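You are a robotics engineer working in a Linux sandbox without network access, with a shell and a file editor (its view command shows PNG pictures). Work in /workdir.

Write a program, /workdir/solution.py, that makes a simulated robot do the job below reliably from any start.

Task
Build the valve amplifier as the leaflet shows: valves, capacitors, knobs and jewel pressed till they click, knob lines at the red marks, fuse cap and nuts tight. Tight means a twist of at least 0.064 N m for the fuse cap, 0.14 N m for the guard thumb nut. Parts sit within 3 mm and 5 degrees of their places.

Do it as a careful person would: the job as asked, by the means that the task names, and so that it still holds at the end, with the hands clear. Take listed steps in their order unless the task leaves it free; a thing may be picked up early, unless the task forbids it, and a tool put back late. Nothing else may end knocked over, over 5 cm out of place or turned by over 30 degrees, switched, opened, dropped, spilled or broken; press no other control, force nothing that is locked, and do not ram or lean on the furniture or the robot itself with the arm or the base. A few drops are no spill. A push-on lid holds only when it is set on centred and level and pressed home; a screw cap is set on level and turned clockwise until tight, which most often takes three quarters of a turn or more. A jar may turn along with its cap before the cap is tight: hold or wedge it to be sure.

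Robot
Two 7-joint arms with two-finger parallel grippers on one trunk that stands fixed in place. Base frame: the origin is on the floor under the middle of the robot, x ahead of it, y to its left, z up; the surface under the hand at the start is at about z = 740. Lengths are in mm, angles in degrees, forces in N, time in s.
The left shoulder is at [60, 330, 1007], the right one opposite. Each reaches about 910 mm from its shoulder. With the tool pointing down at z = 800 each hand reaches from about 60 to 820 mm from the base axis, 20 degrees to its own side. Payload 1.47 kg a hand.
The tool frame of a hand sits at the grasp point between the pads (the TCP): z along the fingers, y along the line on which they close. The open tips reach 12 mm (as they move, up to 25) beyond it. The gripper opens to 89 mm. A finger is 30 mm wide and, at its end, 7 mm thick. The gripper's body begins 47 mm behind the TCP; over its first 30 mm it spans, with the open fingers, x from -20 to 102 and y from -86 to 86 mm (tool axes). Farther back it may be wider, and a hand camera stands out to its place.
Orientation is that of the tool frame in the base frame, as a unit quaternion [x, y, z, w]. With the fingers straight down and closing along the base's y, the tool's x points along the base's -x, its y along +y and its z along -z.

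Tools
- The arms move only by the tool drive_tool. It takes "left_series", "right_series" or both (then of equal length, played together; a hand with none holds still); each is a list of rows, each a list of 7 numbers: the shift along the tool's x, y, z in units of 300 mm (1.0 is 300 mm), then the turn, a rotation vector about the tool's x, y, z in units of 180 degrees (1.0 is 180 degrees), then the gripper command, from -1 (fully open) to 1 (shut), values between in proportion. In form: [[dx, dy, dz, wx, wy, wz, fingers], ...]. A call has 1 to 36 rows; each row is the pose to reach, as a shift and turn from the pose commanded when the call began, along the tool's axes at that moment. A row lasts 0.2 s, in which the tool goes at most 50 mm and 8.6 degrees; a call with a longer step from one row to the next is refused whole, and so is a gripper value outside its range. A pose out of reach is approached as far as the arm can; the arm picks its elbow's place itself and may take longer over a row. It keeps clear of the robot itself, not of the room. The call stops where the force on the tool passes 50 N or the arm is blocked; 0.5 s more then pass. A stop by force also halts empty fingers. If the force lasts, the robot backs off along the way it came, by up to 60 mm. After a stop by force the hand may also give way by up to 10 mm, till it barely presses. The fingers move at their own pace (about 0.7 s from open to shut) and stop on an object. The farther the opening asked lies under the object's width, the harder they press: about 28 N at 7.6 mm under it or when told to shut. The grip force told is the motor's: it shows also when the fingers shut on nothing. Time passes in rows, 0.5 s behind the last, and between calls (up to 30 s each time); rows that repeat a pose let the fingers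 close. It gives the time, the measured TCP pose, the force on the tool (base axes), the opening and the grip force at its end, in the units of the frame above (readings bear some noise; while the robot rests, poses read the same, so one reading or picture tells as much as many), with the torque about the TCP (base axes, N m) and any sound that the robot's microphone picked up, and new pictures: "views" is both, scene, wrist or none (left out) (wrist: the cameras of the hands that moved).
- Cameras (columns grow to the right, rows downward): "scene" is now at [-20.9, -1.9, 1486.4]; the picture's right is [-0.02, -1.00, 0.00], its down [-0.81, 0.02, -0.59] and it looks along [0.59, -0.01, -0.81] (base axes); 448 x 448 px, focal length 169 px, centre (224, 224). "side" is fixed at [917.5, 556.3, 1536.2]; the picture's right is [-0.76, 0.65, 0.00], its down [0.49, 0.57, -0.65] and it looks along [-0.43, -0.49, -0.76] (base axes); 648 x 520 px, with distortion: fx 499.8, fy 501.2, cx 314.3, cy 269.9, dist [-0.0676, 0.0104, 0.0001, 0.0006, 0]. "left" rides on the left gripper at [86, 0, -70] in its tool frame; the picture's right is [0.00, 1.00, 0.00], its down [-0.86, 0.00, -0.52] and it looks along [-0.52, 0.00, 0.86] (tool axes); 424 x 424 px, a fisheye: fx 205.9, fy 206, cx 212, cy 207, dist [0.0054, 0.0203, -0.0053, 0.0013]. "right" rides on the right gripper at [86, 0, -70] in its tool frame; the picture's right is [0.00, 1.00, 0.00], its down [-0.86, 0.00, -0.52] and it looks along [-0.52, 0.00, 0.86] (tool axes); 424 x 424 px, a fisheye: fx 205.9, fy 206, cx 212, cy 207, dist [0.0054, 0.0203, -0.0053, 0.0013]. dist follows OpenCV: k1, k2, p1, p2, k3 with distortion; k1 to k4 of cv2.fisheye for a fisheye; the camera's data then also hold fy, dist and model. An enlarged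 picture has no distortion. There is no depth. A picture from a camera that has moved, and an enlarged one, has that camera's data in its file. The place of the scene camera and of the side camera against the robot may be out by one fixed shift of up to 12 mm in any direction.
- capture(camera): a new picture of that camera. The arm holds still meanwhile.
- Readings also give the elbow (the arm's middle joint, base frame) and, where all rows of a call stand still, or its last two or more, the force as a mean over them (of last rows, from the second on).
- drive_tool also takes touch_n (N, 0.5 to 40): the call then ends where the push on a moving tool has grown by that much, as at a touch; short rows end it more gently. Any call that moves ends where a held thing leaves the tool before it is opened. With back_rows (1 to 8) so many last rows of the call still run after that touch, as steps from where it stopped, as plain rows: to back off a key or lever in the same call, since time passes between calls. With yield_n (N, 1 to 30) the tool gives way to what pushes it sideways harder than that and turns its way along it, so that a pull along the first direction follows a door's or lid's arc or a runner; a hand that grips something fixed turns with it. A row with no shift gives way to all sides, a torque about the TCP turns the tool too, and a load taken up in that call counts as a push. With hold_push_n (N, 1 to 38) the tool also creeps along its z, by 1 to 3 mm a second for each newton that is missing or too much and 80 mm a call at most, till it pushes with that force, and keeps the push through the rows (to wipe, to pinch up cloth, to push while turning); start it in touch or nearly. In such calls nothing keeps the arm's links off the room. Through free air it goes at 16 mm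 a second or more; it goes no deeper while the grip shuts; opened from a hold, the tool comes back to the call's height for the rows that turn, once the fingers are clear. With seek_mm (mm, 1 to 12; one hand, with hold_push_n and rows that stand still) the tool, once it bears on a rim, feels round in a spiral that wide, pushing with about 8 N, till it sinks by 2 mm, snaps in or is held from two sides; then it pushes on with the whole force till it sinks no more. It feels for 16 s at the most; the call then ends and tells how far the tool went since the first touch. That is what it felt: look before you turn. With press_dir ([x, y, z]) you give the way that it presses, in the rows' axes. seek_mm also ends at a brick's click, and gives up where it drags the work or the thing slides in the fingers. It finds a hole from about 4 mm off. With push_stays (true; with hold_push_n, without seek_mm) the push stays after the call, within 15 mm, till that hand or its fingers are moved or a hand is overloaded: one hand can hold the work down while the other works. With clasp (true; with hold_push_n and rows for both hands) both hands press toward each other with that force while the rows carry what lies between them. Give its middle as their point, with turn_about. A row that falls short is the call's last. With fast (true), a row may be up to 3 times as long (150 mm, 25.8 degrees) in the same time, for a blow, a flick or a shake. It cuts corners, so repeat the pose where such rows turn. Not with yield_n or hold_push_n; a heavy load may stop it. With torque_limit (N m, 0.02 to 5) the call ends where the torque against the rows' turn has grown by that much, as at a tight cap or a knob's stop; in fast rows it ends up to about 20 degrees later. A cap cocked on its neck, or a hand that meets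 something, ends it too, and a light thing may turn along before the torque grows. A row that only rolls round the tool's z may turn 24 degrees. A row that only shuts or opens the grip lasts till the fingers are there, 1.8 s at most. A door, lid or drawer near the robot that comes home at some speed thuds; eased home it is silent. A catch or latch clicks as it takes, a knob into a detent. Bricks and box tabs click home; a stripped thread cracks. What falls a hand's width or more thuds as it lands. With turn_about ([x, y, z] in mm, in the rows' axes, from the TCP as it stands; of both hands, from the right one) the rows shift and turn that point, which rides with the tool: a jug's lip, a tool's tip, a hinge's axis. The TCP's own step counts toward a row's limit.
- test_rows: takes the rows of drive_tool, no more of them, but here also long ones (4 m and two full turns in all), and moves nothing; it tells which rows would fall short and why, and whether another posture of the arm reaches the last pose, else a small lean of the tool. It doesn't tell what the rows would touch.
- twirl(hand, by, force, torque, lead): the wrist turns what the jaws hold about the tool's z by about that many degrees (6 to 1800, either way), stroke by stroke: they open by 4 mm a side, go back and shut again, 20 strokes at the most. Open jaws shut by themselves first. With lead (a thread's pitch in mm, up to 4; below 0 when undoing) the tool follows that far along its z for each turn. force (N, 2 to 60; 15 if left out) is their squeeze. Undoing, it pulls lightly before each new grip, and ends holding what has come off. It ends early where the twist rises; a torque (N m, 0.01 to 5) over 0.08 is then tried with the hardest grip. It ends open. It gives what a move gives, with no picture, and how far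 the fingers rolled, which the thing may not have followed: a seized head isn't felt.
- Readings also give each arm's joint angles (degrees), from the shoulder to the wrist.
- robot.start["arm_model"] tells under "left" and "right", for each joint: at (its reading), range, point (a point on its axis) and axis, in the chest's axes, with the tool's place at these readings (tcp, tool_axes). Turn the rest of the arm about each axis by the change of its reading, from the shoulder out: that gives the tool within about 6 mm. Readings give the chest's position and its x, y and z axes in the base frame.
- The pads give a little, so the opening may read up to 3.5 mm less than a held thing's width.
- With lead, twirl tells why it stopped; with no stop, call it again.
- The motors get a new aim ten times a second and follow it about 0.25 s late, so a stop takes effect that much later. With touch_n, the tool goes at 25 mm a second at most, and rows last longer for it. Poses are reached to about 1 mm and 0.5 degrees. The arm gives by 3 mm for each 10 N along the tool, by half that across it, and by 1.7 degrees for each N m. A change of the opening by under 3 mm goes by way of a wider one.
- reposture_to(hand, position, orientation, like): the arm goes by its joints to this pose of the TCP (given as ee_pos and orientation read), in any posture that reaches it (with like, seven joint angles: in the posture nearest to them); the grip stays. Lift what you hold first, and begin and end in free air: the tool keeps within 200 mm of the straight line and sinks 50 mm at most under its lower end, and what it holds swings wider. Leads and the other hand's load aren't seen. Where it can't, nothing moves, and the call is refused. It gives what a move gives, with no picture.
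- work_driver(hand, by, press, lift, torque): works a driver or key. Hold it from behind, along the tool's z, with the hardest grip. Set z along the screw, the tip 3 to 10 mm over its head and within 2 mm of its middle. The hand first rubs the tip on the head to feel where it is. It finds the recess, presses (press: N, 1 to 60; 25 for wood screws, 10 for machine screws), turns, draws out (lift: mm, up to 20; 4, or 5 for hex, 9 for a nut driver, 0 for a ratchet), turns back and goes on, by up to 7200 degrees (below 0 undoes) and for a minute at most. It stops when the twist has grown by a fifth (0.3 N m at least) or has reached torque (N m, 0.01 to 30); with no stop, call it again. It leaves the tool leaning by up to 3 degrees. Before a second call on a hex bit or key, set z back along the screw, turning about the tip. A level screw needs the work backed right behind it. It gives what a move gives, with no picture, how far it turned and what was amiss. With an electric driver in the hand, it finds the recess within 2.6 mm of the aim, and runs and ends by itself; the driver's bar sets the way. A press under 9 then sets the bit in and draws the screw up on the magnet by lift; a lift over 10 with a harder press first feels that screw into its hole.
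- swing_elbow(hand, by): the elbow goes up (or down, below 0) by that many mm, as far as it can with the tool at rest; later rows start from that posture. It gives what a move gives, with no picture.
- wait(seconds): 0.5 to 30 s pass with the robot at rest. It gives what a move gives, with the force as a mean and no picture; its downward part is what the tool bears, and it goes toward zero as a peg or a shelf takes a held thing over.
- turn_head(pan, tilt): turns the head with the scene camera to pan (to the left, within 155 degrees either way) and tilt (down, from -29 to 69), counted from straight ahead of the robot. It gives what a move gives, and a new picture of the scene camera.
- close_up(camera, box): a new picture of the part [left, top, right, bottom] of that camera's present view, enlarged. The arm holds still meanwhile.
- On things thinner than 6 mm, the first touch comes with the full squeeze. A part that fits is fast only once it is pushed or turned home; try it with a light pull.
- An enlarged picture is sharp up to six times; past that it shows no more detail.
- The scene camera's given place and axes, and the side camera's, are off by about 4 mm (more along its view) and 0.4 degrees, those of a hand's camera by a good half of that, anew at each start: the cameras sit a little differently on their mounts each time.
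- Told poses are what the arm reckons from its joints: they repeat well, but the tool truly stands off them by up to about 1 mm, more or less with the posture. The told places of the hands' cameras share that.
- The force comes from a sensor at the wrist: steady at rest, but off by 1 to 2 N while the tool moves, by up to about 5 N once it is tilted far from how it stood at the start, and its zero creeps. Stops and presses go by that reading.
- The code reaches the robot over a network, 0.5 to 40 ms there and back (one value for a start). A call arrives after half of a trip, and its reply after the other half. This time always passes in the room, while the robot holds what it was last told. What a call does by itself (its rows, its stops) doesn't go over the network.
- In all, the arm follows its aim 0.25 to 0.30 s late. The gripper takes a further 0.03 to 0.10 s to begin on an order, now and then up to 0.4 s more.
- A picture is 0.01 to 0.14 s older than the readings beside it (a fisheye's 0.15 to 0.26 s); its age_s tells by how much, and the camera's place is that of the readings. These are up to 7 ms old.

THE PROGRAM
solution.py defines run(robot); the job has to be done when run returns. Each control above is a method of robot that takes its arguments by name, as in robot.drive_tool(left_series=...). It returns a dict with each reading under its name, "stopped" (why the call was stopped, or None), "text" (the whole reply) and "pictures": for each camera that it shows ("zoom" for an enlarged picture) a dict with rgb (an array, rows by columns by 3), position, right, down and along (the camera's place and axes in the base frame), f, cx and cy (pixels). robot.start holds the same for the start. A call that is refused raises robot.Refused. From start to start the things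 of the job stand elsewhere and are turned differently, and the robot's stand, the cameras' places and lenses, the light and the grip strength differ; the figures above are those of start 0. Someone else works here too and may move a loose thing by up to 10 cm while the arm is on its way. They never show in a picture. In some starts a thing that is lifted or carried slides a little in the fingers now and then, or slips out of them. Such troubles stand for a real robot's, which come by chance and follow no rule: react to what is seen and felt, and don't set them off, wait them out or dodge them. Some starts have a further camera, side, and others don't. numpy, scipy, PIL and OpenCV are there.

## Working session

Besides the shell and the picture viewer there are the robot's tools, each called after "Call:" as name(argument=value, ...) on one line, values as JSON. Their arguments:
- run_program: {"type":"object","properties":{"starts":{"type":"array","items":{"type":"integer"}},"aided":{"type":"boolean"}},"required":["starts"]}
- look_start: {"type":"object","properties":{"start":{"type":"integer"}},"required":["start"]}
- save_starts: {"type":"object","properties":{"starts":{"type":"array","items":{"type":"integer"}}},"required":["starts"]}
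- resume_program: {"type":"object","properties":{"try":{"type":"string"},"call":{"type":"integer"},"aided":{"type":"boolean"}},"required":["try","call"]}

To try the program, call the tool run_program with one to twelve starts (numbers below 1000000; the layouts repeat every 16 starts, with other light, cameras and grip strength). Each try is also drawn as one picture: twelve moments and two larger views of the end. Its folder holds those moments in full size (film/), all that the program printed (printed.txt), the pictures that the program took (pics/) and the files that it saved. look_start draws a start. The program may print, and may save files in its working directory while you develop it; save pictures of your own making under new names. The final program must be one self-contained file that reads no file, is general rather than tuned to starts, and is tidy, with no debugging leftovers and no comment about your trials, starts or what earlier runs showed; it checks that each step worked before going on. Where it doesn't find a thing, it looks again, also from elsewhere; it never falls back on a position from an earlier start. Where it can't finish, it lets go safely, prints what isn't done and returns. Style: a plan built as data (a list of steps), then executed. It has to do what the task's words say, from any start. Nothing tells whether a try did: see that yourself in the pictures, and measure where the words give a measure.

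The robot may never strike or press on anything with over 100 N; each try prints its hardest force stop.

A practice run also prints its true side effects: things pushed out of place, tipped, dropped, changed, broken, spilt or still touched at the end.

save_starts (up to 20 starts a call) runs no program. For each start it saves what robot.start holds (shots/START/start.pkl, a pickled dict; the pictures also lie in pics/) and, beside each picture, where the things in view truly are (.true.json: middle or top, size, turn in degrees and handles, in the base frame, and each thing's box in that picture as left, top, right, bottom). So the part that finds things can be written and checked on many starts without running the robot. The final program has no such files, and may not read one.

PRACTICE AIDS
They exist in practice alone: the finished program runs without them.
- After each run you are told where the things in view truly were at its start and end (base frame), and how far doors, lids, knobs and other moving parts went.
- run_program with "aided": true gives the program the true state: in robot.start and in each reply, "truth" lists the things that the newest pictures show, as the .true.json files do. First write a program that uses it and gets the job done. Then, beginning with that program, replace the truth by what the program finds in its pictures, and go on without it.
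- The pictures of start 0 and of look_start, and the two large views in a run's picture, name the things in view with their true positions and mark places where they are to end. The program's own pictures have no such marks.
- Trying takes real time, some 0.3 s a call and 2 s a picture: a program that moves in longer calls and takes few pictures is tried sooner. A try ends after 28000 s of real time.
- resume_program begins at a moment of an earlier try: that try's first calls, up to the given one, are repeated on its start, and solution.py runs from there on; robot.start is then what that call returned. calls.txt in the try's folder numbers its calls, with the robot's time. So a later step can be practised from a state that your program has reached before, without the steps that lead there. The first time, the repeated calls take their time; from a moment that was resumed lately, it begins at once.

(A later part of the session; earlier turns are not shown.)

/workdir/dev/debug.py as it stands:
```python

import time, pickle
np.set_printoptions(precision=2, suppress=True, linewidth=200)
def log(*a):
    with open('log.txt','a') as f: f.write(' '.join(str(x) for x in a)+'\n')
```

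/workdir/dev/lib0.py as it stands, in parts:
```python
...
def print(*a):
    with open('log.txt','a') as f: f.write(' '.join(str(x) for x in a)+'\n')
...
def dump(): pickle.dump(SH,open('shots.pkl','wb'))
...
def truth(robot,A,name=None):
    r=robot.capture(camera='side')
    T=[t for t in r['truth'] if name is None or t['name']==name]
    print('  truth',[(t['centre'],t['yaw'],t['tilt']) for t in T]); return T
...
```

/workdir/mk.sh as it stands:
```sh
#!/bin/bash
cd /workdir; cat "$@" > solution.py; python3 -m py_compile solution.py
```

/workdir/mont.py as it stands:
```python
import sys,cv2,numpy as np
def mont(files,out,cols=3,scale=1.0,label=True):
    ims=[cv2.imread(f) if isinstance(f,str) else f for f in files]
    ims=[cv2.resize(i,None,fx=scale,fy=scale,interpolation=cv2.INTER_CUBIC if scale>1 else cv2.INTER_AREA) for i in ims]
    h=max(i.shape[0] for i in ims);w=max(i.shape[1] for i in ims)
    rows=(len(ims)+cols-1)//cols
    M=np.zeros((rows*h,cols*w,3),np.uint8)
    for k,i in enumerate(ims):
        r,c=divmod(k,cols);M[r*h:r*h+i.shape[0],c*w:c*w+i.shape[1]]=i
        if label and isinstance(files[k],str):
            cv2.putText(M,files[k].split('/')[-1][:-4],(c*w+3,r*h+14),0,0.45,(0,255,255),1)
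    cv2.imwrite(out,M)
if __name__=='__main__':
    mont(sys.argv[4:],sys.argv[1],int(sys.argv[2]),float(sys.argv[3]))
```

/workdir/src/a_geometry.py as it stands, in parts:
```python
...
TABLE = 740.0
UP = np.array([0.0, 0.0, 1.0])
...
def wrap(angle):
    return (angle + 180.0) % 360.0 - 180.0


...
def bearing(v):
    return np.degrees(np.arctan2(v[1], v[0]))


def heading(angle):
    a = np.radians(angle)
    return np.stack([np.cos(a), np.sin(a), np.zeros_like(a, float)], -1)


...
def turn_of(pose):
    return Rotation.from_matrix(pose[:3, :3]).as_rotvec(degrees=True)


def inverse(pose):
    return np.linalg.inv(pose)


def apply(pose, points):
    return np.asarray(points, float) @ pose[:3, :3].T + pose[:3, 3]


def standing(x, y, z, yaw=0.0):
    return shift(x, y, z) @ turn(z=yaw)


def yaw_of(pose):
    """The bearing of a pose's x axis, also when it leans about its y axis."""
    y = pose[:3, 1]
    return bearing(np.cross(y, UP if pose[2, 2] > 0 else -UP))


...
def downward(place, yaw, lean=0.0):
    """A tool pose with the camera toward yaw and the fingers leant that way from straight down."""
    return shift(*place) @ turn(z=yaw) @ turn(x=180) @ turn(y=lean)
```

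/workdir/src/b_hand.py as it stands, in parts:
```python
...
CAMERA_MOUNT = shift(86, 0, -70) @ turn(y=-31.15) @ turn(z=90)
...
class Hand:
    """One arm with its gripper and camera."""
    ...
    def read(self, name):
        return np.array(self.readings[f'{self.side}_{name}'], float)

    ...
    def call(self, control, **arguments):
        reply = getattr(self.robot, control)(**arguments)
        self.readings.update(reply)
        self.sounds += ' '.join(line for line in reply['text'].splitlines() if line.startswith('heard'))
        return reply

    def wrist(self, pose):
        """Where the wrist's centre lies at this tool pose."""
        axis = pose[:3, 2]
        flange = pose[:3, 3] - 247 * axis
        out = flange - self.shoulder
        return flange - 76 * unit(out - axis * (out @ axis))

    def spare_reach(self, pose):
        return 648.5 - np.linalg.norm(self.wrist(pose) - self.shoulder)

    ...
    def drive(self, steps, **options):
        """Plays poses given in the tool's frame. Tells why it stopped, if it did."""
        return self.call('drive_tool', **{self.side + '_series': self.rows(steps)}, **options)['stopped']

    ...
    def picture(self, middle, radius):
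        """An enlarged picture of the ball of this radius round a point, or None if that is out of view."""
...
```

Call:
run_program(starts=[24,25,26,27,28,29,30,31], aided=true)

```text
start 24: the program ran to its end; ended at 59 s after 84 calls; force stops 0; side effects: none; picture: runs/012_start24/film.png
truly, at the start (base frame, mm): amplifier chassis middle [495.0, 30.0, 815.0], turned -161.0 degrees; guard plate middle [700.0, 335.0, 757.0], turned -90.0 degrees; transformer cover middle [612.0, 381.0, 771.0], turned 166.0 degrees; fuse middle [542.0, 250.0, 762.0], turned -90.0 degrees; spacer sleeve middle [620.0, 310.0, 788.0], turned -90.0 degrees; spacer sleeve middle [620.0, 250.0, 788.0], turned -90.0 degrees; fuse cap middle [400.0, 268.0, 751.0], turned 2.0 degrees; guard thumb nut middle [330.0, 369.0, 747.0], turned -51.0 degrees; guard thumb nut middle [482.0, 328.0, 747.0], turned 118.0 degrees; large valve middle [767.0, -288.0, 776.0], turned -28.0 degrees; small valve middle [621.0, -181.0, 773.0], turned 59.0 degrees; capacitor middle [579.0, -329.0, 773.0], turned 36.0 degrees; pointer knob middle [536.0, -192.0, 755.0], turned -149.0 degrees; large valve middle [691.0, -279.0, 782.0], turned -130.0 degrees; small valve middle [630.0, -303.0, 773.0], turned -71.0 degrees; capacitor middle [725.0, -362.0, 773.0], turned -74.0 degrees
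truly, at the end (base frame, mm): amplifier chassis middle [495.0, 30.0, 815.0], turned -161.0 degrees; guard plate middle [700.0, 335.0, 757.0], turned -90.0 degrees; transformer cover middle [612.0, 381.0, 771.0], turned 166.0 degrees; fuse middle [542.0, 250.0, 762.0], turned -90.0 degrees; spacer sleeve middle [620.0, 310.0, 788.0], turned -90.0 degrees; spacer sleeve middle [620.0, 250.0, 788.0], turned -90.0 degrees; fuse cap middle [400.0, 268.0, 751.0], turned 2.0 degrees; guard thumb nut middle [330.0, 369.0, 747.0], turned -51.0 degrees; guard thumb nut middle [482.0, 328.0, 747.0], turned 118.0 degrees; large valve middle [767.0, -288.0, 776.0], turned -28.0 degrees; small valve middle [621.0, -181.0, 773.0], turned 59.0 degrees; capacitor middle [579.0, -329.0, 773.0], turned 36.0 degrees; pointer knob middle [536.0, -192.0, 755.0], turned -149.0 degrees; large valve middle [691.0, -279.0, 782.0], turned -130.0 degrees; small valve middle [630.0, -303.0, 773.0], turned -71.0 degrees; capacitor middle [725.0, -362.0, 773.0], turned -74.0 degrees

start 25: the program ran to its end; ended at 61 s after 84 calls; force stops 0; side effects: none; picture: runs/012_start25/film.png
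truly, at the start (base frame, mm): amplifier chassis middle [425.0, -34.0, 815.0], turned -135.0 degrees; guard plate middle [650.0, 285.0, 757.0], turned -90.0 degrees; transformer cover middle [663.0, 93.0, 765.0], turned 83.0 degrees; fuse middle [492.0, 200.0, 762.0], turned -90.0 degrees; spacer sleeve middle [570.0, 260.0, 788.0], turned -90.0 degrees; spacer sleeve middle [570.0, 200.0, 788.0], turned -90.0 degrees; fuse cap middle [466.0, 299.0, 757.0], turned 17.0 degrees; guard thumb nut middle [452.0, 475.0, 747.0], turned -143.0 degrees; guard thumb nut middle [357.0, 335.0, 747.0], turned 158.0 degrees; large valve middle [686.0, -134.0, 776.0], turned -112.0 degrees; small valve middle [588.0, -238.0, 773.0], turned 62.0 degrees; capacitor middle [593.0, -427.0, 773.0], turned 26.0 degrees; pointer knob middle [534.0, -246.0, 755.0], turned -68.0 degrees; large valve middle [793.0, -341.0, 776.0], turned -36.0 degrees; small valve middle [590.0, -351.0, 773.0], turned -105.0 degrees; capacitor middle [775.0, -431.0, 767.0], turned -55.0 degrees
truly, at the end (base frame, mm): amplifier chassis middle [425.0, -34.0, 815.0], turned -135.0 degrees; guard plate middle [650.0, 285.0, 757.0], turned -90.0 degrees; transformer cover middle [663.0, 93.0, 765.0], turned 83.0 degrees; fuse middle [492.0, 200.0, 762.0], turned -90.0 degrees; spacer sleeve middle [570.0, 260.0, 788.0], turned -90.0 degrees; spacer sleeve middle [570.0, 200.0, 788.0], turned -90.0 degrees; fuse cap middle [466.0, 299.0, 757.0], turned 17.0 degrees; guard thumb nut middle [452.0, 475.0, 747.0], turned -143.0 degrees; guard thumb nut middle [357.0, 335.0, 747.0], turned 158.0 degrees; large valve middle [686.0, -134.0, 776.0], turned -112.0 degrees; small valve middle [588.0, -238.0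, 773.0], turned 62.0 degrees; capacitor middle [593.0, -427.0, 773.0], turned 26.0 degrees; pointer knob middle [534.0, -246.0, 755.0], turned -68.0 degrees; large valve middle [793.0, -341.0, 776.0], turned -36.0 degrees; small valve middle [590.0, -351.0, 773.0], turned -105.0 degrees; capacitor middle [775.0, -431.0, 767.0], turned -55.0 degrees

start 26: the program ran to its end; ended at 60 s after 84 calls; force stops 0; side effects: none; picture: runs/012_start26/film.png
truly, at the start (base frame, mm): amplifier chassis middle [609.0, -10.0, 815.0], turned 163.0 degrees; guard plate middle [754.0, 316.0, 757.0], turned -87.0 degrees; transformer cover middle [668.0, 402.0, 771.0], turned -94.0 degrees; fuse middle [600.0, 224.0, 762.0], turned -87.0 degrees; spacer sleeve middle [675.0, 288.0, 788.0], turned -87.0 degrees; spacer sleeve middle [678.0, 228.0, 788.0], turned -87.0 degrees; fuse cap middle [572.0, 258.0, 757.0], turned -132.0 degrees; guard thumb nut middle [426.0, 356.0, 747.0], turned -30.0 degrees; guard thumb nut middle [465.0, 308.0, 747.0], turned 47.0 degrees; large valve middle [786.0, -178.0, 776.0], turned 97.0 degrees; small valve middle [651.0, -180.0, 767.0], turned 28.0 degrees; capacitor middle [633.0, -369.0, 773.0], turned 19.0 degrees; pointer knob middle [596.0, -264.0, 755.0], turned -70.0 degrees; large valve middle [879.0, -313.0, 776.0], turned 100.0 degrees; small valve middle [641.0, -309.0, 773.0], turned 137.0 degrees; capacitor middle [695.0, -444.0, 773.0], turned -145.0 degrees
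truly, at the end (base frame, mm): amplifier chassis middle [609.0, -10.0, 815.0], turned 163.0 degrees; guard plate middle [754.0, 316.0, 757.0], turned -87.0 degrees; transformer cover middle [668.0, 402.0, 771.0], turned -94.0 degrees; fuse middle [600.0, 224.0, 762.0], turned -87.0 degrees; spacer sleeve middle [675.0, 288.0, 788.0], turned -87.0 degrees; spacer sleeve middle [678.0, 228.0, 788.0], turned -87.0 degrees; fuse cap middle [572.0, 258.0, 757.0], turned -132.0 degrees; guard thumb nut middle [426.0, 356.0, 747.0], turned -30.0 degrees; guard thumb nut middle [465.0, 308.0, 747.0], turned 47.0 degrees; large valve middle [786.0, -178.0, 776.0], turned 97.0 degrees; small valve middle [651.0, -180.0, 767.0], turned 28.0 degrees; capacitor middle [633.0, -369.0, 773.0], turned 19.0 degrees; pointer knob middle [596.0, -264.0, 755.0], turned -70.0 degrees; large valve middle [879.0, -313.0, 776.0], turned 100.0 degrees; small valve middle [641.0, -309.0, 773.0], turned 137.0 degrees; capacitor middle [695.0, -444.0, 773.0], turned -145.0 degrees

start 27: the program ran to its end; ended at 64 s after 84 calls; force stops 0; side effects: none; picture: runs/012_start27/film.png
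truly, at the start (base frame, mm): amplifier chassis middle [668.0, 101.0, 815.0], turned 174.0 degrees; guard plate middle [848.0, 380.0, 757.0], turned -88.0 degrees; transformer cover middle [743.0, 459.0, 771.0], turned -115.0 degrees; fuse middle [693.0, 289.0, 762.0], turned -88.0 degrees; spacer sleeve middle [769.0, 352.0, 788.0], turned -88.0 degrees; spacer sleeve middle [771.0, 292.0, 788.0], turned -88.0 degrees; fuse cap middle [721.0, 317.0, 757.0], turned -85.0 degrees; guard thumb nut middle [559.0, 538.0, 747.0], turned -39.0 degrees; guard thumb nut middle [574.0, 484.0, 747.0], turned 41.0 degrees; large valve middle [829.0, -147.0, 782.0], turned -68.0 degrees; small valve middle [734.0, -118.0, 773.0], turned -122.0 degrees; capacitor middle [751.0, -264.0, 773.0], turned -48.0 degrees; pointer knob middle [663.0, -123.0, 755.0], turned -98.0 degrees; large valve middle [914.0, -163.0, 776.0], turned -180.0 degrees; small valve middle [754.0, -216.0, 773.0], turned -38.0 degrees; capacitor middle [838.0, -262.0, 773.0], turned -30.0 degrees
truly, at the end (base frame, mm): amplifier chassis middle [668.0, 101.0, 815.0], turned 174.0 degrees; guard plate middle [848.0, 380.0, 757.0], turned -88.0 degrees; transformer cover middle [743.0, 459.0, 771.0], turned -115.0 degrees; fuse middle [693.0, 289.0, 762.0], turned -88.0 degrees; spacer sleeve middle [769.0, 352.0, 788.0], turned -88.0 degrees; spacer sleeve middle [771.0, 292.0, 788.0], turned -88.0 degrees; fuse cap middle [721.0, 317.0, 757.0], turned -85.0 degrees; guard thumb nut middle [559.0, 538.0, 747.0], turned -39.0 degrees; guard thumb nut middle [574.0, 484.0, 747.0], turned 41.0 degrees; large valve middle [829.0, -147.0, 782.0], turned -68.0 degrees; small valve middle [734.0, -118.0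, 773.0], turned -122.0 degrees; capacitor middle [751.0, -264.0, 773.0], turned -48.0 degrees; pointer knob middle [663.0, -123.0, 755.0], turned -98.0 degrees; large valve middle [914.0, -163.0, 776.0], turned -180.0 degrees; small valve middle [754.0, -216.0, 773.0], turned -38.0 degrees; capacitor middle [838.0, -262.0, 773.0], turned -30.0 degrees

start 28: the program ran to its end; ended at 61 s after 84 calls; force stops 0; side effects: none; picture: runs/012_start28/film.png
truly, at the start (base frame, mm): amplifier chassis middle [591.0, 1.0, 815.0], turned 158.0 degrees; guard plate middle [750.0, 335.0, 757.0], turned -90.0 degrees; transformer cover middle [662.0, 410.0, 771.0], turned -90.0 degrees; fuse middle [592.0, 250.0, 762.0], turned -90.0 degrees; spacer sleeve middle [670.0, 310.0, 788.0], turned -90.0 degrees; spacer sleeve middle [670.0, 250.0, 788.0], turned -90.0 degrees; fuse cap middle [531.0, 330.0, 751.0], turned -144.0 degrees; guard thumb nut middle [809.0, 501.0, 747.0], turned 142.0 degrees; guard thumb nut middle [605.0, 418.0, 753.0], turned 12.0 degrees; large valve middle [800.0, -125.0, 776.0], turned -35.0 degrees; small valve middle [629.0, -227.0, 773.0], turned 128.0 degrees; capacitor middle [690.0, -373.0, 758.0], turned -99.0 degrees; pointer knob middle [584.0, -237.0, 755.0], turned 7.0 degrees; large valve middle [819.0, -282.0, 754.0], turned -76.0 degrees; small valve middle [650.0, -280.0, 773.0], turned -36.0 degrees; capacitor middle [888.0, -336.0, 752.0], turned 76.0 degrees
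truly, at the end (base frame, mm): amplifier chassis middle [591.0, 1.0, 815.0], turned 158.0 degrees; guard plate middle [750.0, 335.0, 757.0], turned -90.0 degrees; transformer cover middle [662.0, 410.0, 771.0], turned -90.0 degrees; fuse middle [592.0, 250.0, 762.0], turned -90.0 degrees; spacer sleeve middle [670.0, 310.0, 788.0], turned -90.0 degrees; spacer sleeve middle [670.0, 250.0, 788.0], turned -90.0 degrees; fuse cap middle [531.0, 330.0, 751.0], turned -144.0 degrees; guard thumb nut middle [809.0, 501.0, 747.0], turned 142.0 degrees; guard thumb nut middle [605.0, 418.0, 753.0], turned 12.0 degrees; large valve middle [800.0, -125.0, 776.0], turned -35.0 degrees; small valve middle [629.0, -227.0, 773.0], turned 128.0 degrees; capacitor middle [690.0, -373.0, 758.0], turned -99.0 degrees; pointer knob middle [584.0, -237.0, 755.0], turned 7.0 degrees; large valve middle [819.0, -282.0, 754.0], turned -76.0 degrees; small valve middle [650.0, -280.0, 773.0], turned -36.0 degrees; capacitor middle [888.0, -336.0, 752.0], turned 76.0 degrees

start 29: the program ran to its end; ended at 60 s after 84 calls; force stops 0; side effects: none; picture: runs/012_start29/film.png
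truly, at the start (base frame, mm): amplifier chassis middle [627.0, 82.0, 815.0], turned -94.0 degrees; guard plate middle [756.0, 423.0, 757.0], turned -87.0 degrees; transformer cover middle [665.0, 469.0, 771.0], turned -70.0 degrees; fuse middle [603.0, 331.0, 762.0], turned -87.0 degrees; spacer sleeve middle [678.0, 394.0, 788.0], turned -87.0 degrees; spacer sleeve middle [681.0, 334.0, 788.0], turned -87.0 degrees; fuse cap middle [589.0, 441.0, 757.0], turned 43.0 degrees; guard thumb nut middle [385.0, 469.0, 747.0], turned 46.0 degrees; guard thumb nut middle [505.0, 476.0, 747.0], turned 67.0 degrees; large valve middle [830.0, -185.0, 776.0], turned -121.0 degrees; small valve middle [789.0, -33.0, 767.0], turned 135.0 degrees; capacitor middle [663.0, -285.0, 758.0], turned -33.0 degrees; pointer knob middle [596.0, -175.0, 755.0], turned -62.0 degrees; large valve middle [873.0, -245.0, 776.0], turned -35.0 degrees; small valve middle [644.0, -250.0, 773.0], turned -41.0 degrees; capacitor middle [843.0, -331.0, 767.0], turned -30.0 degrees
truly, at the end (base frame, mm): amplifier chassis middle [627.0, 82.0, 815.0], turned -94.0 degrees; guard plate middle [756.0, 423.0, 757.0], turned -87.0 degrees; transformer cover middle [665.0, 469.0, 771.0], turned -70.0 degrees; fuse middle [603.0, 331.0, 762.0], turned -87.0 degrees; spacer sleeve middle [678.0, 394.0, 788.0], turned -87.0 degrees; spacer sleeve middle [681.0, 334.0, 788.0], turned -87.0 degrees; fuse cap middle [589.0, 441.0, 757.0], turned 43.0 degrees; guard thumb nut middle [385.0, 469.0, 747.0], turned 46.0 degrees; guard thumb nut middle [505.0, 476.0, 747.0], turned 67.0 degrees; large valve middle [830.0, -185.0, 776.0], turned -121.0 degrees; small valve middle [789.0, -33.0, 767.0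], turned 135.0 degrees; capacitor middle [663.0, -285.0, 758.0], turned -33.0 degrees; pointer knob middle [596.0, -175.0, 755.0], turned -62.0 degrees; large valve middle [873.0, -245.0, 776.0], turned -35.0 degrees; small valve middle [644.0, -250.0, 773.0], turned -41.0 degrees; capacitor middle [843.0, -331.0, 767.0], turned -30.0 degrees

start 30: the program ran to its end; ended at 61 s after 84 calls; force stops 0; side effects: none; picture: runs/012_start30/film.png
truly, at the start (base frame, mm): amplifier chassis middle [540.0, -124.0, 815.0], turned -8.0 degrees; guard plate middle [765.0, 163.0, 757.0], turned -95.0 degrees; transformer cover middle [684.0, 246.0, 771.0], turned -95.0 degrees; fuse middle [600.0, 93.0, 762.0], turned -95.0 degrees; spacer sleeve middle [683.0, 146.0, 788.0], turned -95.0 degrees; spacer sleeve middle [678.0, 86.0, 788.0], turned -95.0 degrees; fuse cap middle [647.0, 185.0, 757.0], turned -107.0 degrees; guard thumb nut middle [497.0, 274.0, 747.0], turned 29.0 degrees; guard thumb nut middle [592.0, 212.0, 753.0], turned -104.0 degrees; large valve middle [814.0, -383.0, 776.0], turned -85.0 degrees; small valve middle [647.0, -305.0, 773.0], turned -179.0 degrees; capacitor middle [667.0, -442.0, 773.0], turned 136.0 degrees; pointer knob middle [572.0, -313.0, 755.0], turned -110.0 degrees; large valve middle [879.0, -422.0, 776.0], turned 61.0 degrees; small valve middle [685.0, -385.0, 773.0], turned -87.0 degrees; capacitor middle [825.0, -458.0, 767.0], turned 107.0 degrees
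truly, at the end (base frame, mm): amplifier chassis middle [540.0, -124.0, 815.0], turned -8.0 degrees; guard plate middle [765.0, 163.0, 757.0], turned -95.0 degrees; transformer cover middle [684.0, 246.0, 771.0], turned -95.0 degrees; fuse middle [600.0, 93.0, 762.0], turned -95.0 degrees; spacer sleeve middle [683.0, 146.0, 788.0], turned -95.0 degrees; spacer sleeve middle [678.0, 86.0, 788.0], turned -95.0 degrees; fuse cap middle [647.0, 185.0, 757.0], turned -107.0 degrees; guard thumb nut middle [497.0, 274.0, 747.0], turned 29.0 degrees; guard thumb nut middle [592.0, 212.0, 753.0], turned -104.0 degrees; large valve middle [814.0, -383.0, 776.0], turned -85.0 degrees; small valve middle [647.0, -305.0, 773.0], turned -179.0 degrees; capacitor middle [667.0, -442.0, 773.0], turned 136.0 degrees; pointer knob middle [572.0, -313.0, 755.0], turned -110.0 degrees; large valve middle [879.0, -422.0, 776.0], turned 61.0 degrees; small valve middle [685.0, -385.0, 773.0], turned -87.0 degrees; capacitor middle [825.0, -458.0, 767.0], turned 107.0 degrees

start 31: the program ran to its end; ended at 69 s after 84 calls; force stops 0; side effects: none; picture: runs/012_start31/film.png
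truly, at the start (base frame, mm): amplifier chassis middle [434.0, -2.0, 815.0], turned -168.0 degrees; guard plate middle [650.0, 285.0, 757.0], turned -90.0 degrees; transformer cover middle [305.0, 352.0, 765.0], turned -113.0 degrees; fuse middle [492.0, 200.0, 762.0], turned -90.0 degrees; spacer sleeve middle [570.0, 260.0, 788.0], turned -90.0 degrees; spacer sleeve middle [570.0, 200.0, 788.0], turned -90.0 degrees; fuse cap middle [381.0, 271.0, 751.0], turned 152.0 degrees; guard thumb nut middle [566.0, 338.0, 753.0], turned 128.0 degrees; guard thumb nut middle [488.0, 320.0, 753.0], turned -90.0 degrees; large valve middle [630.0, -252.0, 782.0], turned -68.0 degrees; small valve middle [531.0, -255.0, 773.0], turned -103.0 degrees; capacitor middle [593.0, -400.0, 773.0], turned -105.0 degrees; pointer knob middle [473.0, -260.0, 755.0], turned 31.0 degrees; large valve middle [757.0, -377.0, 776.0], turned -86.0 degrees; small valve middle [531.0, -345.0, 773.0], turned -101.0 degrees; capacitor middle [763.0, -429.0, 767.0], turned 154.0 degrees
truly, at the end (base frame, mm): amplifier chassis middle [434.0, -2.0, 815.0], turned -168.0 degrees; guard plate middle [650.0, 285.0, 757.0], turned -90.0 degrees; transformer cover middle [305.0, 352.0, 765.0], turned -113.0 degrees; fuse middle [492.0, 200.0, 762.0], turned -90.0 degrees; spacer sleeve middle [570.0, 260.0, 788.0], turned -90.0 degrees; spacer sleeve middle [570.0, 200.0, 788.0], turned -90.0 degrees; fuse cap middle [381.0, 271.0, 751.0], turned 152.0 degrees; guard thumb nut middle [566.0, 338.0, 753.0], turned 128.0 degrees; guard thumb nut middle [488.0, 320.0, 753.0], turned -90.0 degrees; large valve middle [630.0, -252.0, 782.0], turned -68.0 degrees; small valve middle [531.0,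 -255.0, 773.0], turned -103.0 degrees; capacitor middle [593.0, -400.0, 773.0], turned -105.0 degrees; pointer knob middle [473.0, -260.0, 755.0], turned 31.0 degrees; large valve middle [757.0, -377.0, 776.0], turned -86.0 degrees; small valve middle [531.0, -345.0, 773.0], turned -101.0 degrees; capacitor middle [763.0, -429.0, 767.0], turned 154.0 degrees
```

```bash
cd /workdir; ls runs; df -h . | tail -1
```

```text
002_start0
003_start0
004_start0
005_start0
006_start0
007_start0
008_start3
009_start17
009_start20
010_start27
011_start16
011_start17
011_start18
011_start19
011_start20
011_start21
011_start22
011_start23
012_start24
012_start25
012_start26
012_start27
012_start28
012_start29
012_start30
012_start31
/dev/vda        252G  2.2G   79G   3% /
```

```bash
cd /workdir
cat > dev/load.py <<'E'
import pickle,glob,numpy as np,cv2,sys
sys.path.insert(0,'/workdir')
from mont import mont
np.set_printoptions(precision=2,suppress=True,linewidth=200)
def shots(n):
    return pickle.load(open(glob.glob(f'/workdir/runs/01[12]_start{n}/shots.pkl')[0],'rb'))
E
python3 - <<'E'
from dev.load import *
exec(open('src/a_geometry.py').read());exec(open('src/b_hand.py').read())
out=[]
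for n in (16,17,20,21,27,28):
    S,T=shots(n)
    X,Y=np.meshgrid(np.arange(1080,220,-2.),np.arange(720,-720,-2.),indexing='ij')
    P=np.stack([X,Y,0*X+743],-1);best=np.full(X.shape,9.);img=np.zeros(X.shape+(3,),np.uint8);cnt=np.zeros(X.shape)
    for s in S:
        p=s['pic'];C=np.array([p['right'],p['down'],p['along']]).T;d=P-p['position'];v=d@C
        u=(p['cx']+p['f']*v[...,0]/v[...,2]-.5).astype('f');w=(p['cy']+p['f']*v[...,1]/v[...,2]-.5).astype('f')
        ok=(u>0)&(u<423)&(w>0)&(w<423)&(v[...,2]>0);ang=np.hypot(d[...,0],d[...,1])/400
        im=cv2.remap(p['rgb'],u,w,1);m=ok&(ang<best);img[m]=im[m];best[m]=ang[m];cnt+=ok
    out.append(img[:,:,::-1])
out.append(np.dstack([(cnt*30).clip(0,255).astype(np.uint8)]*3))
mont(out,'v/a.png',3,0.9)
for n in range(16,32):
    S,T=shots(n)
    print(n,[np.median(np.concatenate([s['pic']['rgb'][::8,::8].reshape(-1,3) for s in S if s['side']==h]),0) for h in('left','right')])
E
```

```text
16 [array([131., 110.,  86.]), array([119., 105.,  84.])]
17 [array([140., 128., 107.]), array([132., 114.,  87.])]
18 [array([106.,  94.,  76.]), array([120., 110.,  91.])]
19 [array([141., 121.,  94.]), array([138., 123.,  98.])]
20 [array([155., 129., 102.]), array([147., 126.,  98.])]
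21 [array([145., 123.,  96.]), array([150., 134., 106.])]
22 [array([127., 108.,  83.]), array([141., 118.,  91.])]
23 [array([125., 104.,  77.]), array([134., 110.,  80.])]
24 [array([146., 125.,  96.]), array([151., 125.,  93.])]
25 [array([148., 127.,  98.]), array([117., 101.,  80.])]
26 [array([123., 118., 100.]), array([132., 118.,  98.])]
27 [array([156., 132., 101.]), array([155., 135., 104.])]
28 [array([143., 132., 107.]), array([134., 114.,  88.])]
29 [array([146., 123.,  98.]), array([161., 142., 116.])]
30 [array([125., 108.,  85.]), array([132., 122.,  99.])]
31 [array([133., 118.,  95.]), array([139., 116.,  93.])]
```

View /workdir/v/a.png

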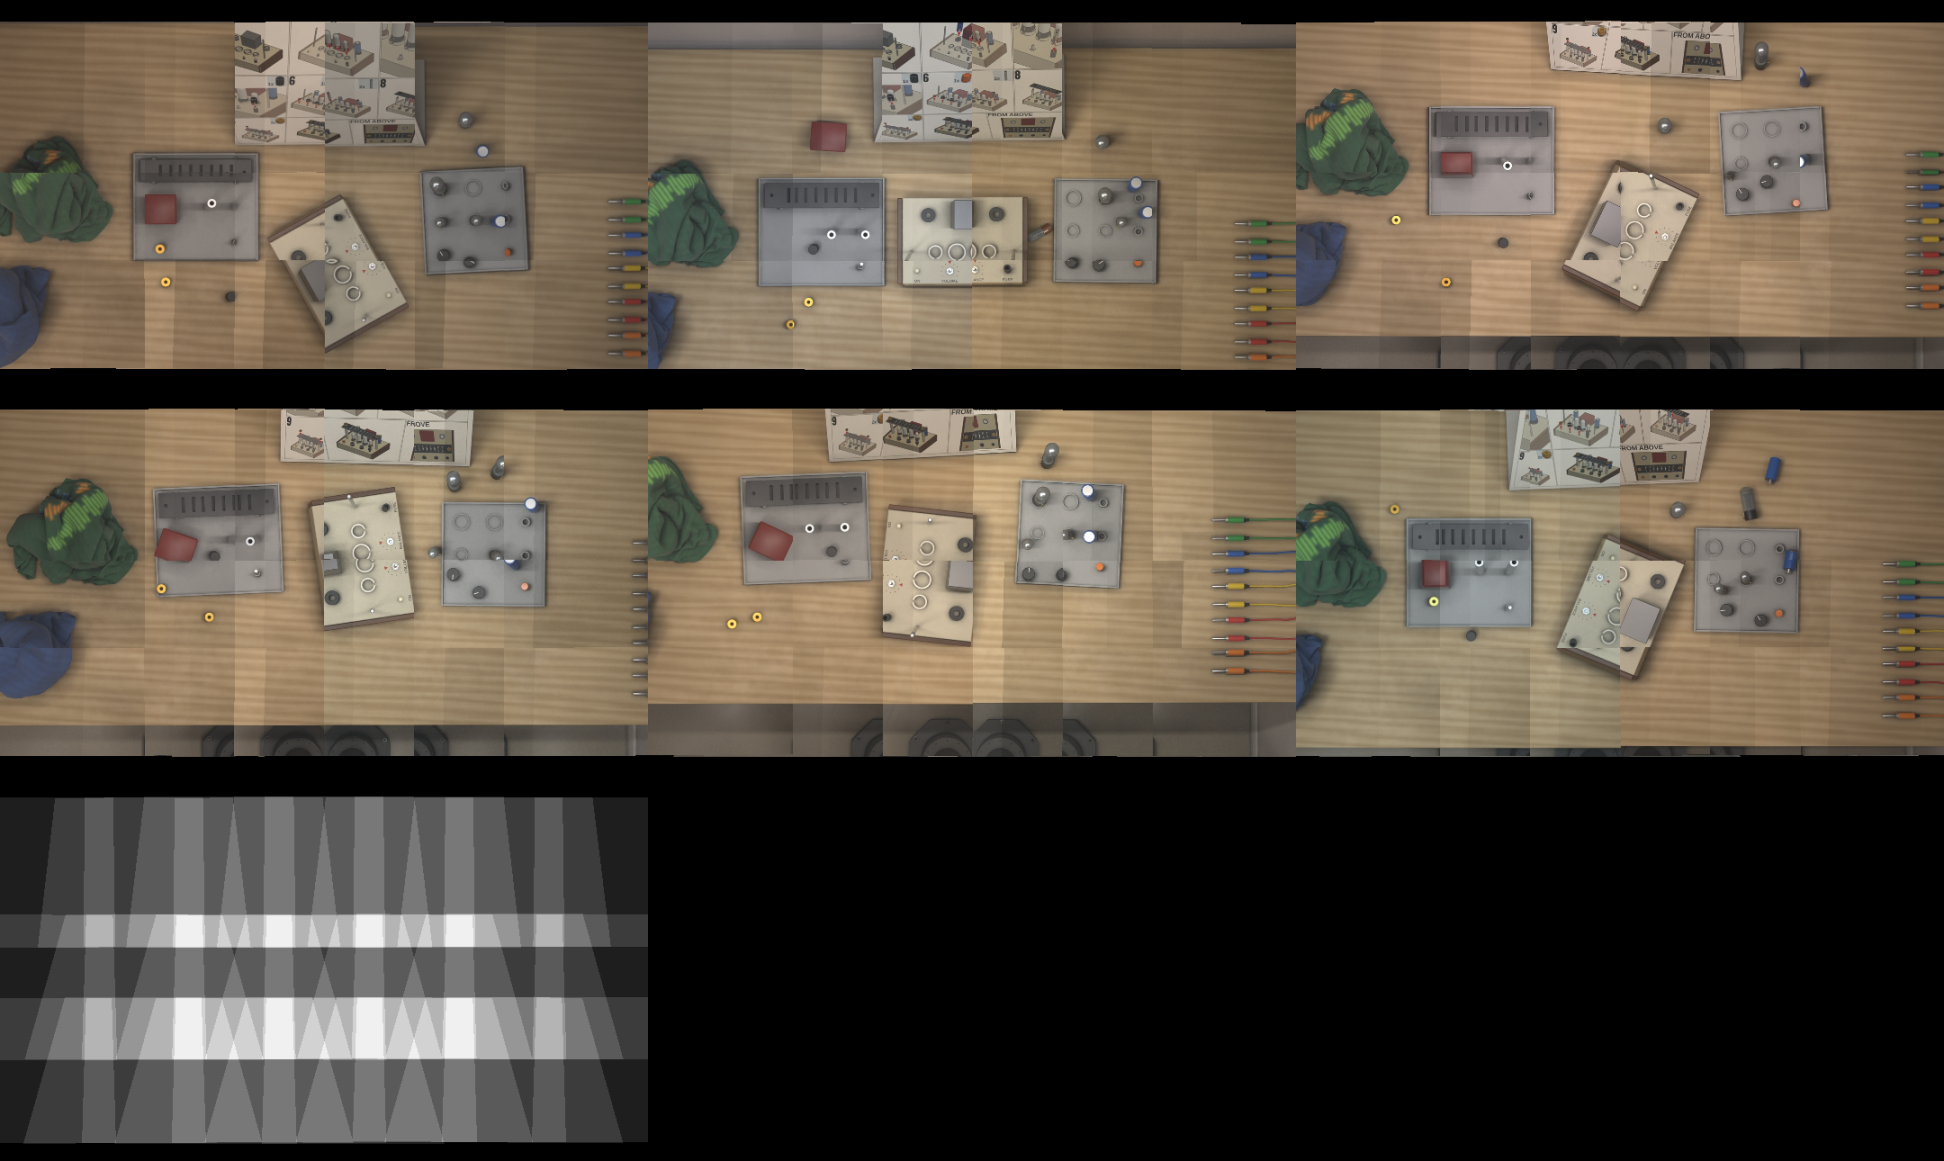

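```bash
cd /workdir && python3 - <<'E'
from dev.load import *
exec(open('src/a_geometry.py').read());exec(open('src/b_hand.py').read())
for n in range(16,32,2):
    S,T=shots(n)
    for h in ('left','right'):
        D=[]
        for s in S:
            if s['side']!=h: continue
            p=s['pic'];C=np.eye(4);C[:3,:3]=np.array([p['right'],p['down'],p['along']]).T;C[:3,3]=p['position']
            M=inverse(s['pose'])@C;D.append([*M[:3,3],*turn_of(M@inverse(CAMERA_MOUNT))])
        print(n,h,np.mean(D,0),np.std(D,0))
for n in (0,1,2,3,9):
    s=pickle.load(open(f'shots/{n}/start.pkl','rb'));print({k:v for k,v in s['pictures']['left'].items() if k in('f','fy','cx','cy','dist','model')},s['pictures']['left']['rgb'].shape,s['arm_model']['left']['point'][0],s['chest position'])
E
```

```text
16 left [ 86.45   0.1  -70.89  -0.04   0.04  -0.08] [0.1  0.19 0.14 0.02 0.04 0.05]
16 right [ 85.31   0.74 -70.2   -0.05   0.02  -0.06] [0.17 0.11 0.17 0.04 0.05 0.03]
18 left [ 86.7   -0.3  -71.18   0.03  -0.01   0.03] [0.2  0.12 0.17 0.03 0.04 0.05]
18 right [ 85.87   1.16 -69.92   0.01  -0.03   0.01] [0.15 0.18 0.21 0.04 0.04 0.04]
20 left [ 86.01   0.57 -71.12  -0.02   0.09  -0.01] [0.2  0.13 0.12 0.02 0.05 0.05]
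20 right [ 84.96  -0.92 -70.27  -0.05   0.09  -0.02] [0.18 0.22 0.22 0.06 0.07 0.05]
22 left [ 86.52   0.13 -70.99   0.05   0.06  -0.06] [0.18 0.17 0.14 0.04 0.04 0.04]
22 right [ 85.49   0.93 -70.12   0.     0.03  -0.06] [0.2  0.18 0.15 0.05 0.03 0.04]
24 left [ 85.29   0.55 -71.68  -0.02   0.09  -0.01] [0.19 0.2  0.13 0.02 0.04 0.06]
24 right [ 84.92  -1.01 -70.29  -0.04   0.07  -0.04] [0.16 0.12 0.18 0.03 0.05 0.03]
26 left [ 85.38   0.42 -71.43  -0.05   0.03   0.13] [0.17 0.11 0.11 0.03 0.03 0.04]
26 right [ 85.07  -0.79 -70.27  -0.06   0.05   0.14] [0.17 0.17 0.15 0.05 0.03 0.04]
28 left [ 85.46  -0.47 -71.35   0.03  -0.     0.02] [0.12 0.13 0.14 0.03 0.04 0.03]
28 right [ 86.33  -0.65 -69.71   0.04  -0.     0.02] [0.18 0.11 0.19 0.04 0.04 0.02]
30 left [ 85.7   -0.49 -71.09  -0.04  -0.04   0.05] [0.25 0.19 0.16 0.02 0.05 0.03]
30 right [ 86.33  -0.1  -69.98  -0.02  -0.04   0.04] [0.17 0.17 0.18 0.03 0.05 0.04]
{'f': 205.9, 'cx': 212.0, 'cy': 207.0, 'fy': 206.0, 'dist': array([ 0.01,  0.02, -0.01,  0.  ]), 'model': 'fisheye'} (424, 424, 3) [60.0, 330.0, 0.0] [0.1, -0.1, 1007.0]
{'f': 205.9, 'cx': 212.0, 'cy': 207.0, 'fy': 206.0, 'dist': array([ 0.01,  0.02, -0.01,  0.  ]), 'model': 'fisheye'} (424, 424, 3) [60.0, 330.0, 0.0] [0.1, 0.2, 1007.0]
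{'f': 205.9, 'cx': 212.0, 'cy': 207.0, 'fy': 206.0, 'dist': array([ 0.01,  0.02, -0.01,  0.  ]), 'model': 'fisheye'} (424, 424, 3) [60.0, 330.0, 0.0] [-0.2, -0.1, 1007.0]
{'f': 205.9, 'cx': 212.0, 'cy': 207.0, 'fy': 206.0, 'dist': array([ 0.01,  0.02, -0.01,  0.  ]), 'model': 'fisheye'} (424, 424, 3) [60.0, 330.0, 0.0] [-0.0, 0.0, 1006.9]
{'f': 205.9, 'cx': 212.0, 'cy': 207.0, 'fy': 206.0, 'dist': array([ 0.01,  0.02, -0.01,  0.  ]), 'model': 'fisheye'} (424, 424, 3) [60.0, 330.0, 0.0] [-0.1, -0.2, 1007.0]
```

```bash
cd /workdir && python3 - <<'E'
from dev.load import *
rng=np.random.default_rng(0);rows=[]
for name in ('large valve','small valve','capacitor','fuse','spacer sleeve','guard thumb nut','fuse cap','pointer knob'):
    cr=[]
    for n in range(16,32):
        S,T=shots(n)
        for t in T:
            if t['name']!=name: continue
            for s in S:
                p=s['pic'];C=np.array([p['right'],p['down'],p['along']]).T;v=(np.array(t['centre'])-p['position'])@C
                u=np.array([p['cx']+p['f']*v[0]/v[2],p['cy']+p['f']*v[1]/v[2]])
                if v[2]>0 and u.min()>30 and u.max()<394: cr.append(cv2.resize(cv2.getRectSubPix(p['rgb'],(84,84),tuple(u)),None,fx=1.4,fy=1.4)[:,:,::-1])
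    k=32 if 'valve' in name else 16
    rows+=[cr[i] for i in rng.choice(len(cr),k,replace=False)]
mont(rows,'v/a.png',16,1)
E
```

```text
(no output)
```

View /workdir/v/a.png

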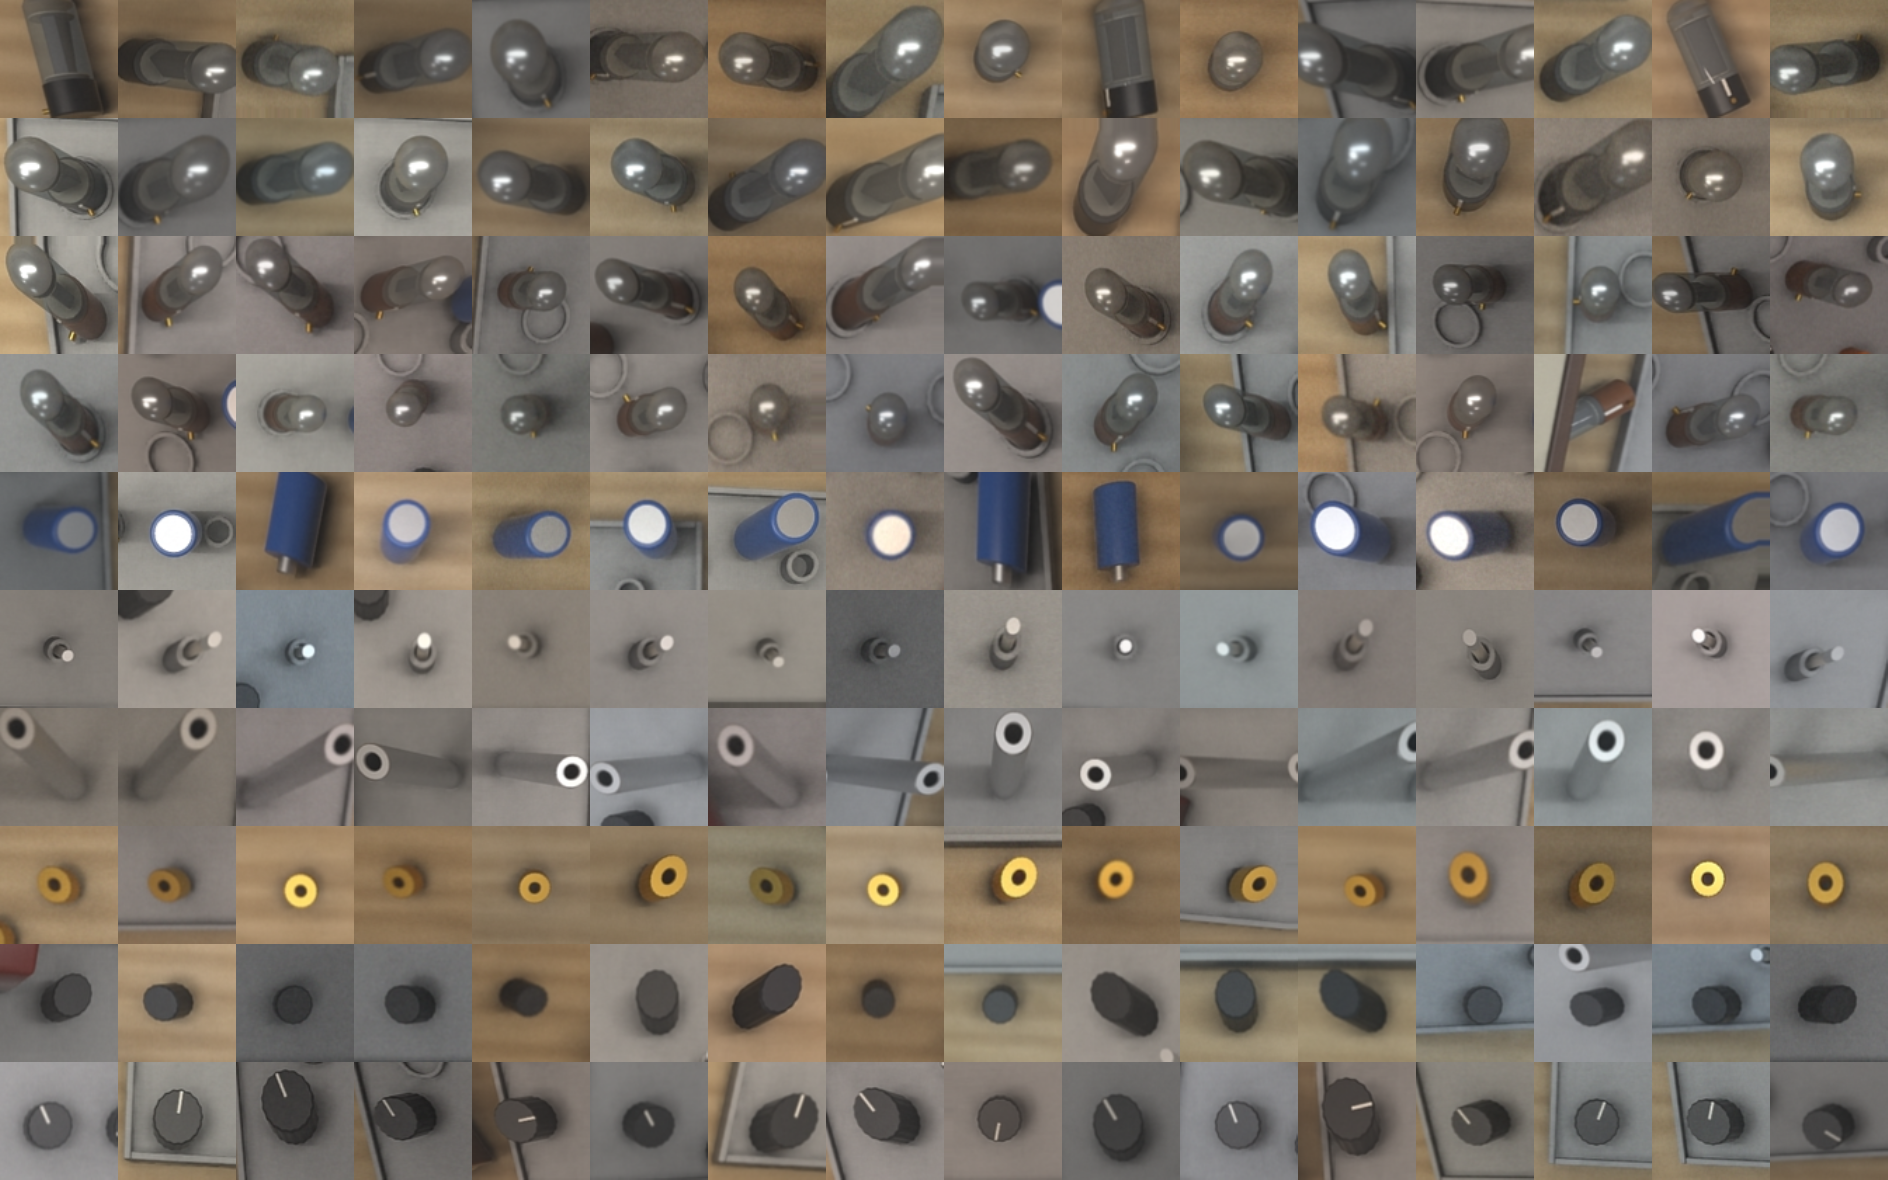

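```bash
cd /workdir && cat > dev/e9.py <<'E'
SH=[]
class View:
    def __init__(s,hand,pic,pose):
        SH.append(dict(pic=pic,pose=pose,side=hand.side,width=hand.width,tag=TAG[0]))
TAG=['']
def go(h,goal):
    az=bearing(h.wrist(goal)-h.shoulder)
    like=[-h.sign*az,0,0,100,0,90,h.sign*wrap(yaw_of(goal)-az)]
    try: r=h.call('reposture_to',hand=h.side,position=goal[:3,3].tolist(),orientation=Rotation.from_matrix(goal[:3,:3]).as_quat().tolist(),like=[float(v) for v in like])
    except Exception as e:
        log('refused',e);return False
    h.drive([np.eye(4)]*2);return True
def vp(target,az,slant,z):
    d=(z-target[2])/np.cos(np.radians(slant));eye=np.array(target)+d*(np.sin(np.radians(slant))*heading(az)+np.cos(np.radians(slant))*UP)
    pose=downward((0,0,0),az,min(0,30-slant));pose[:3,3]=eye-apply(pose,CAMERA_MOUNT[:3,3]);return pose
def run(robot):
    rd=dict(robot.start);L,R=Hand(robot,rd,'left'),Hand(robot,rd,'right');truth={(t['name'],tuple(t['centre'])):t for t in robot.start['truth']}
    for h in (L,R): go(h,downward((300,h.sign*560,1080),h.sign*40))
    T={(t['name'],tuple(t['centre'])):t for t in robot.capture(camera='scene')['truth']};truth.update(T)
    ch=[t for t in truth.values() if 'chassis' in t['name']][0];C=standing(*ch['centre'][:2],TABLE,ch['yaw'])
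    things=[(t['name'],np.array(t['centre']),t) for t in truth.values() if t is not ch]
    if ch['centre'][0]==479: things.append(('jewel',np.array([525,-405,752.]),None))
    else: things=[t for t in things if t[2]['tilt']>20]
    for h in (R,L):
        for az in (0,80,-80,150):
            TAG[0]='chassis';az=az+bearing(C[:3,3]-h.shoulder)
            g=vp(apply(C,(0,0,49)),az,22,1040)
            if h.spare_reach(g)>10 and go(h,g):
                for x in (-60,60): h.picture(apply(C,(x,-5,55)),85)
        seen=set()
        for name,c,t in things:
            if c[1]*h.sign<0 or (name in seen and t['tilt']<20): continue
            seen.add(name);TAG[0]=(name,c,t);out=bearing(c-h.shoulder)
            for az,slant in ((60,28),(-100,42),(150,42)):
                g=vp(c,out+az,slant,1010)
                if h.spare_reach(g)>10 and go(h,g):
                    if 'plate' in name:
                        for dy in(-100,0,100): h.picture(c+[0,dy,0],50)
                    else: h.picture(c,40)
        go(h,downward((300,h.sign*560,1080),h.sign*40))
    pickle.dump((SH,list(truth.values())),open('shots.pkl','wb'))
E
./mk.sh src/a_geometry.py src/b_hand.py dev/debug.py dev/e9.py
```

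```text
(no output)
```

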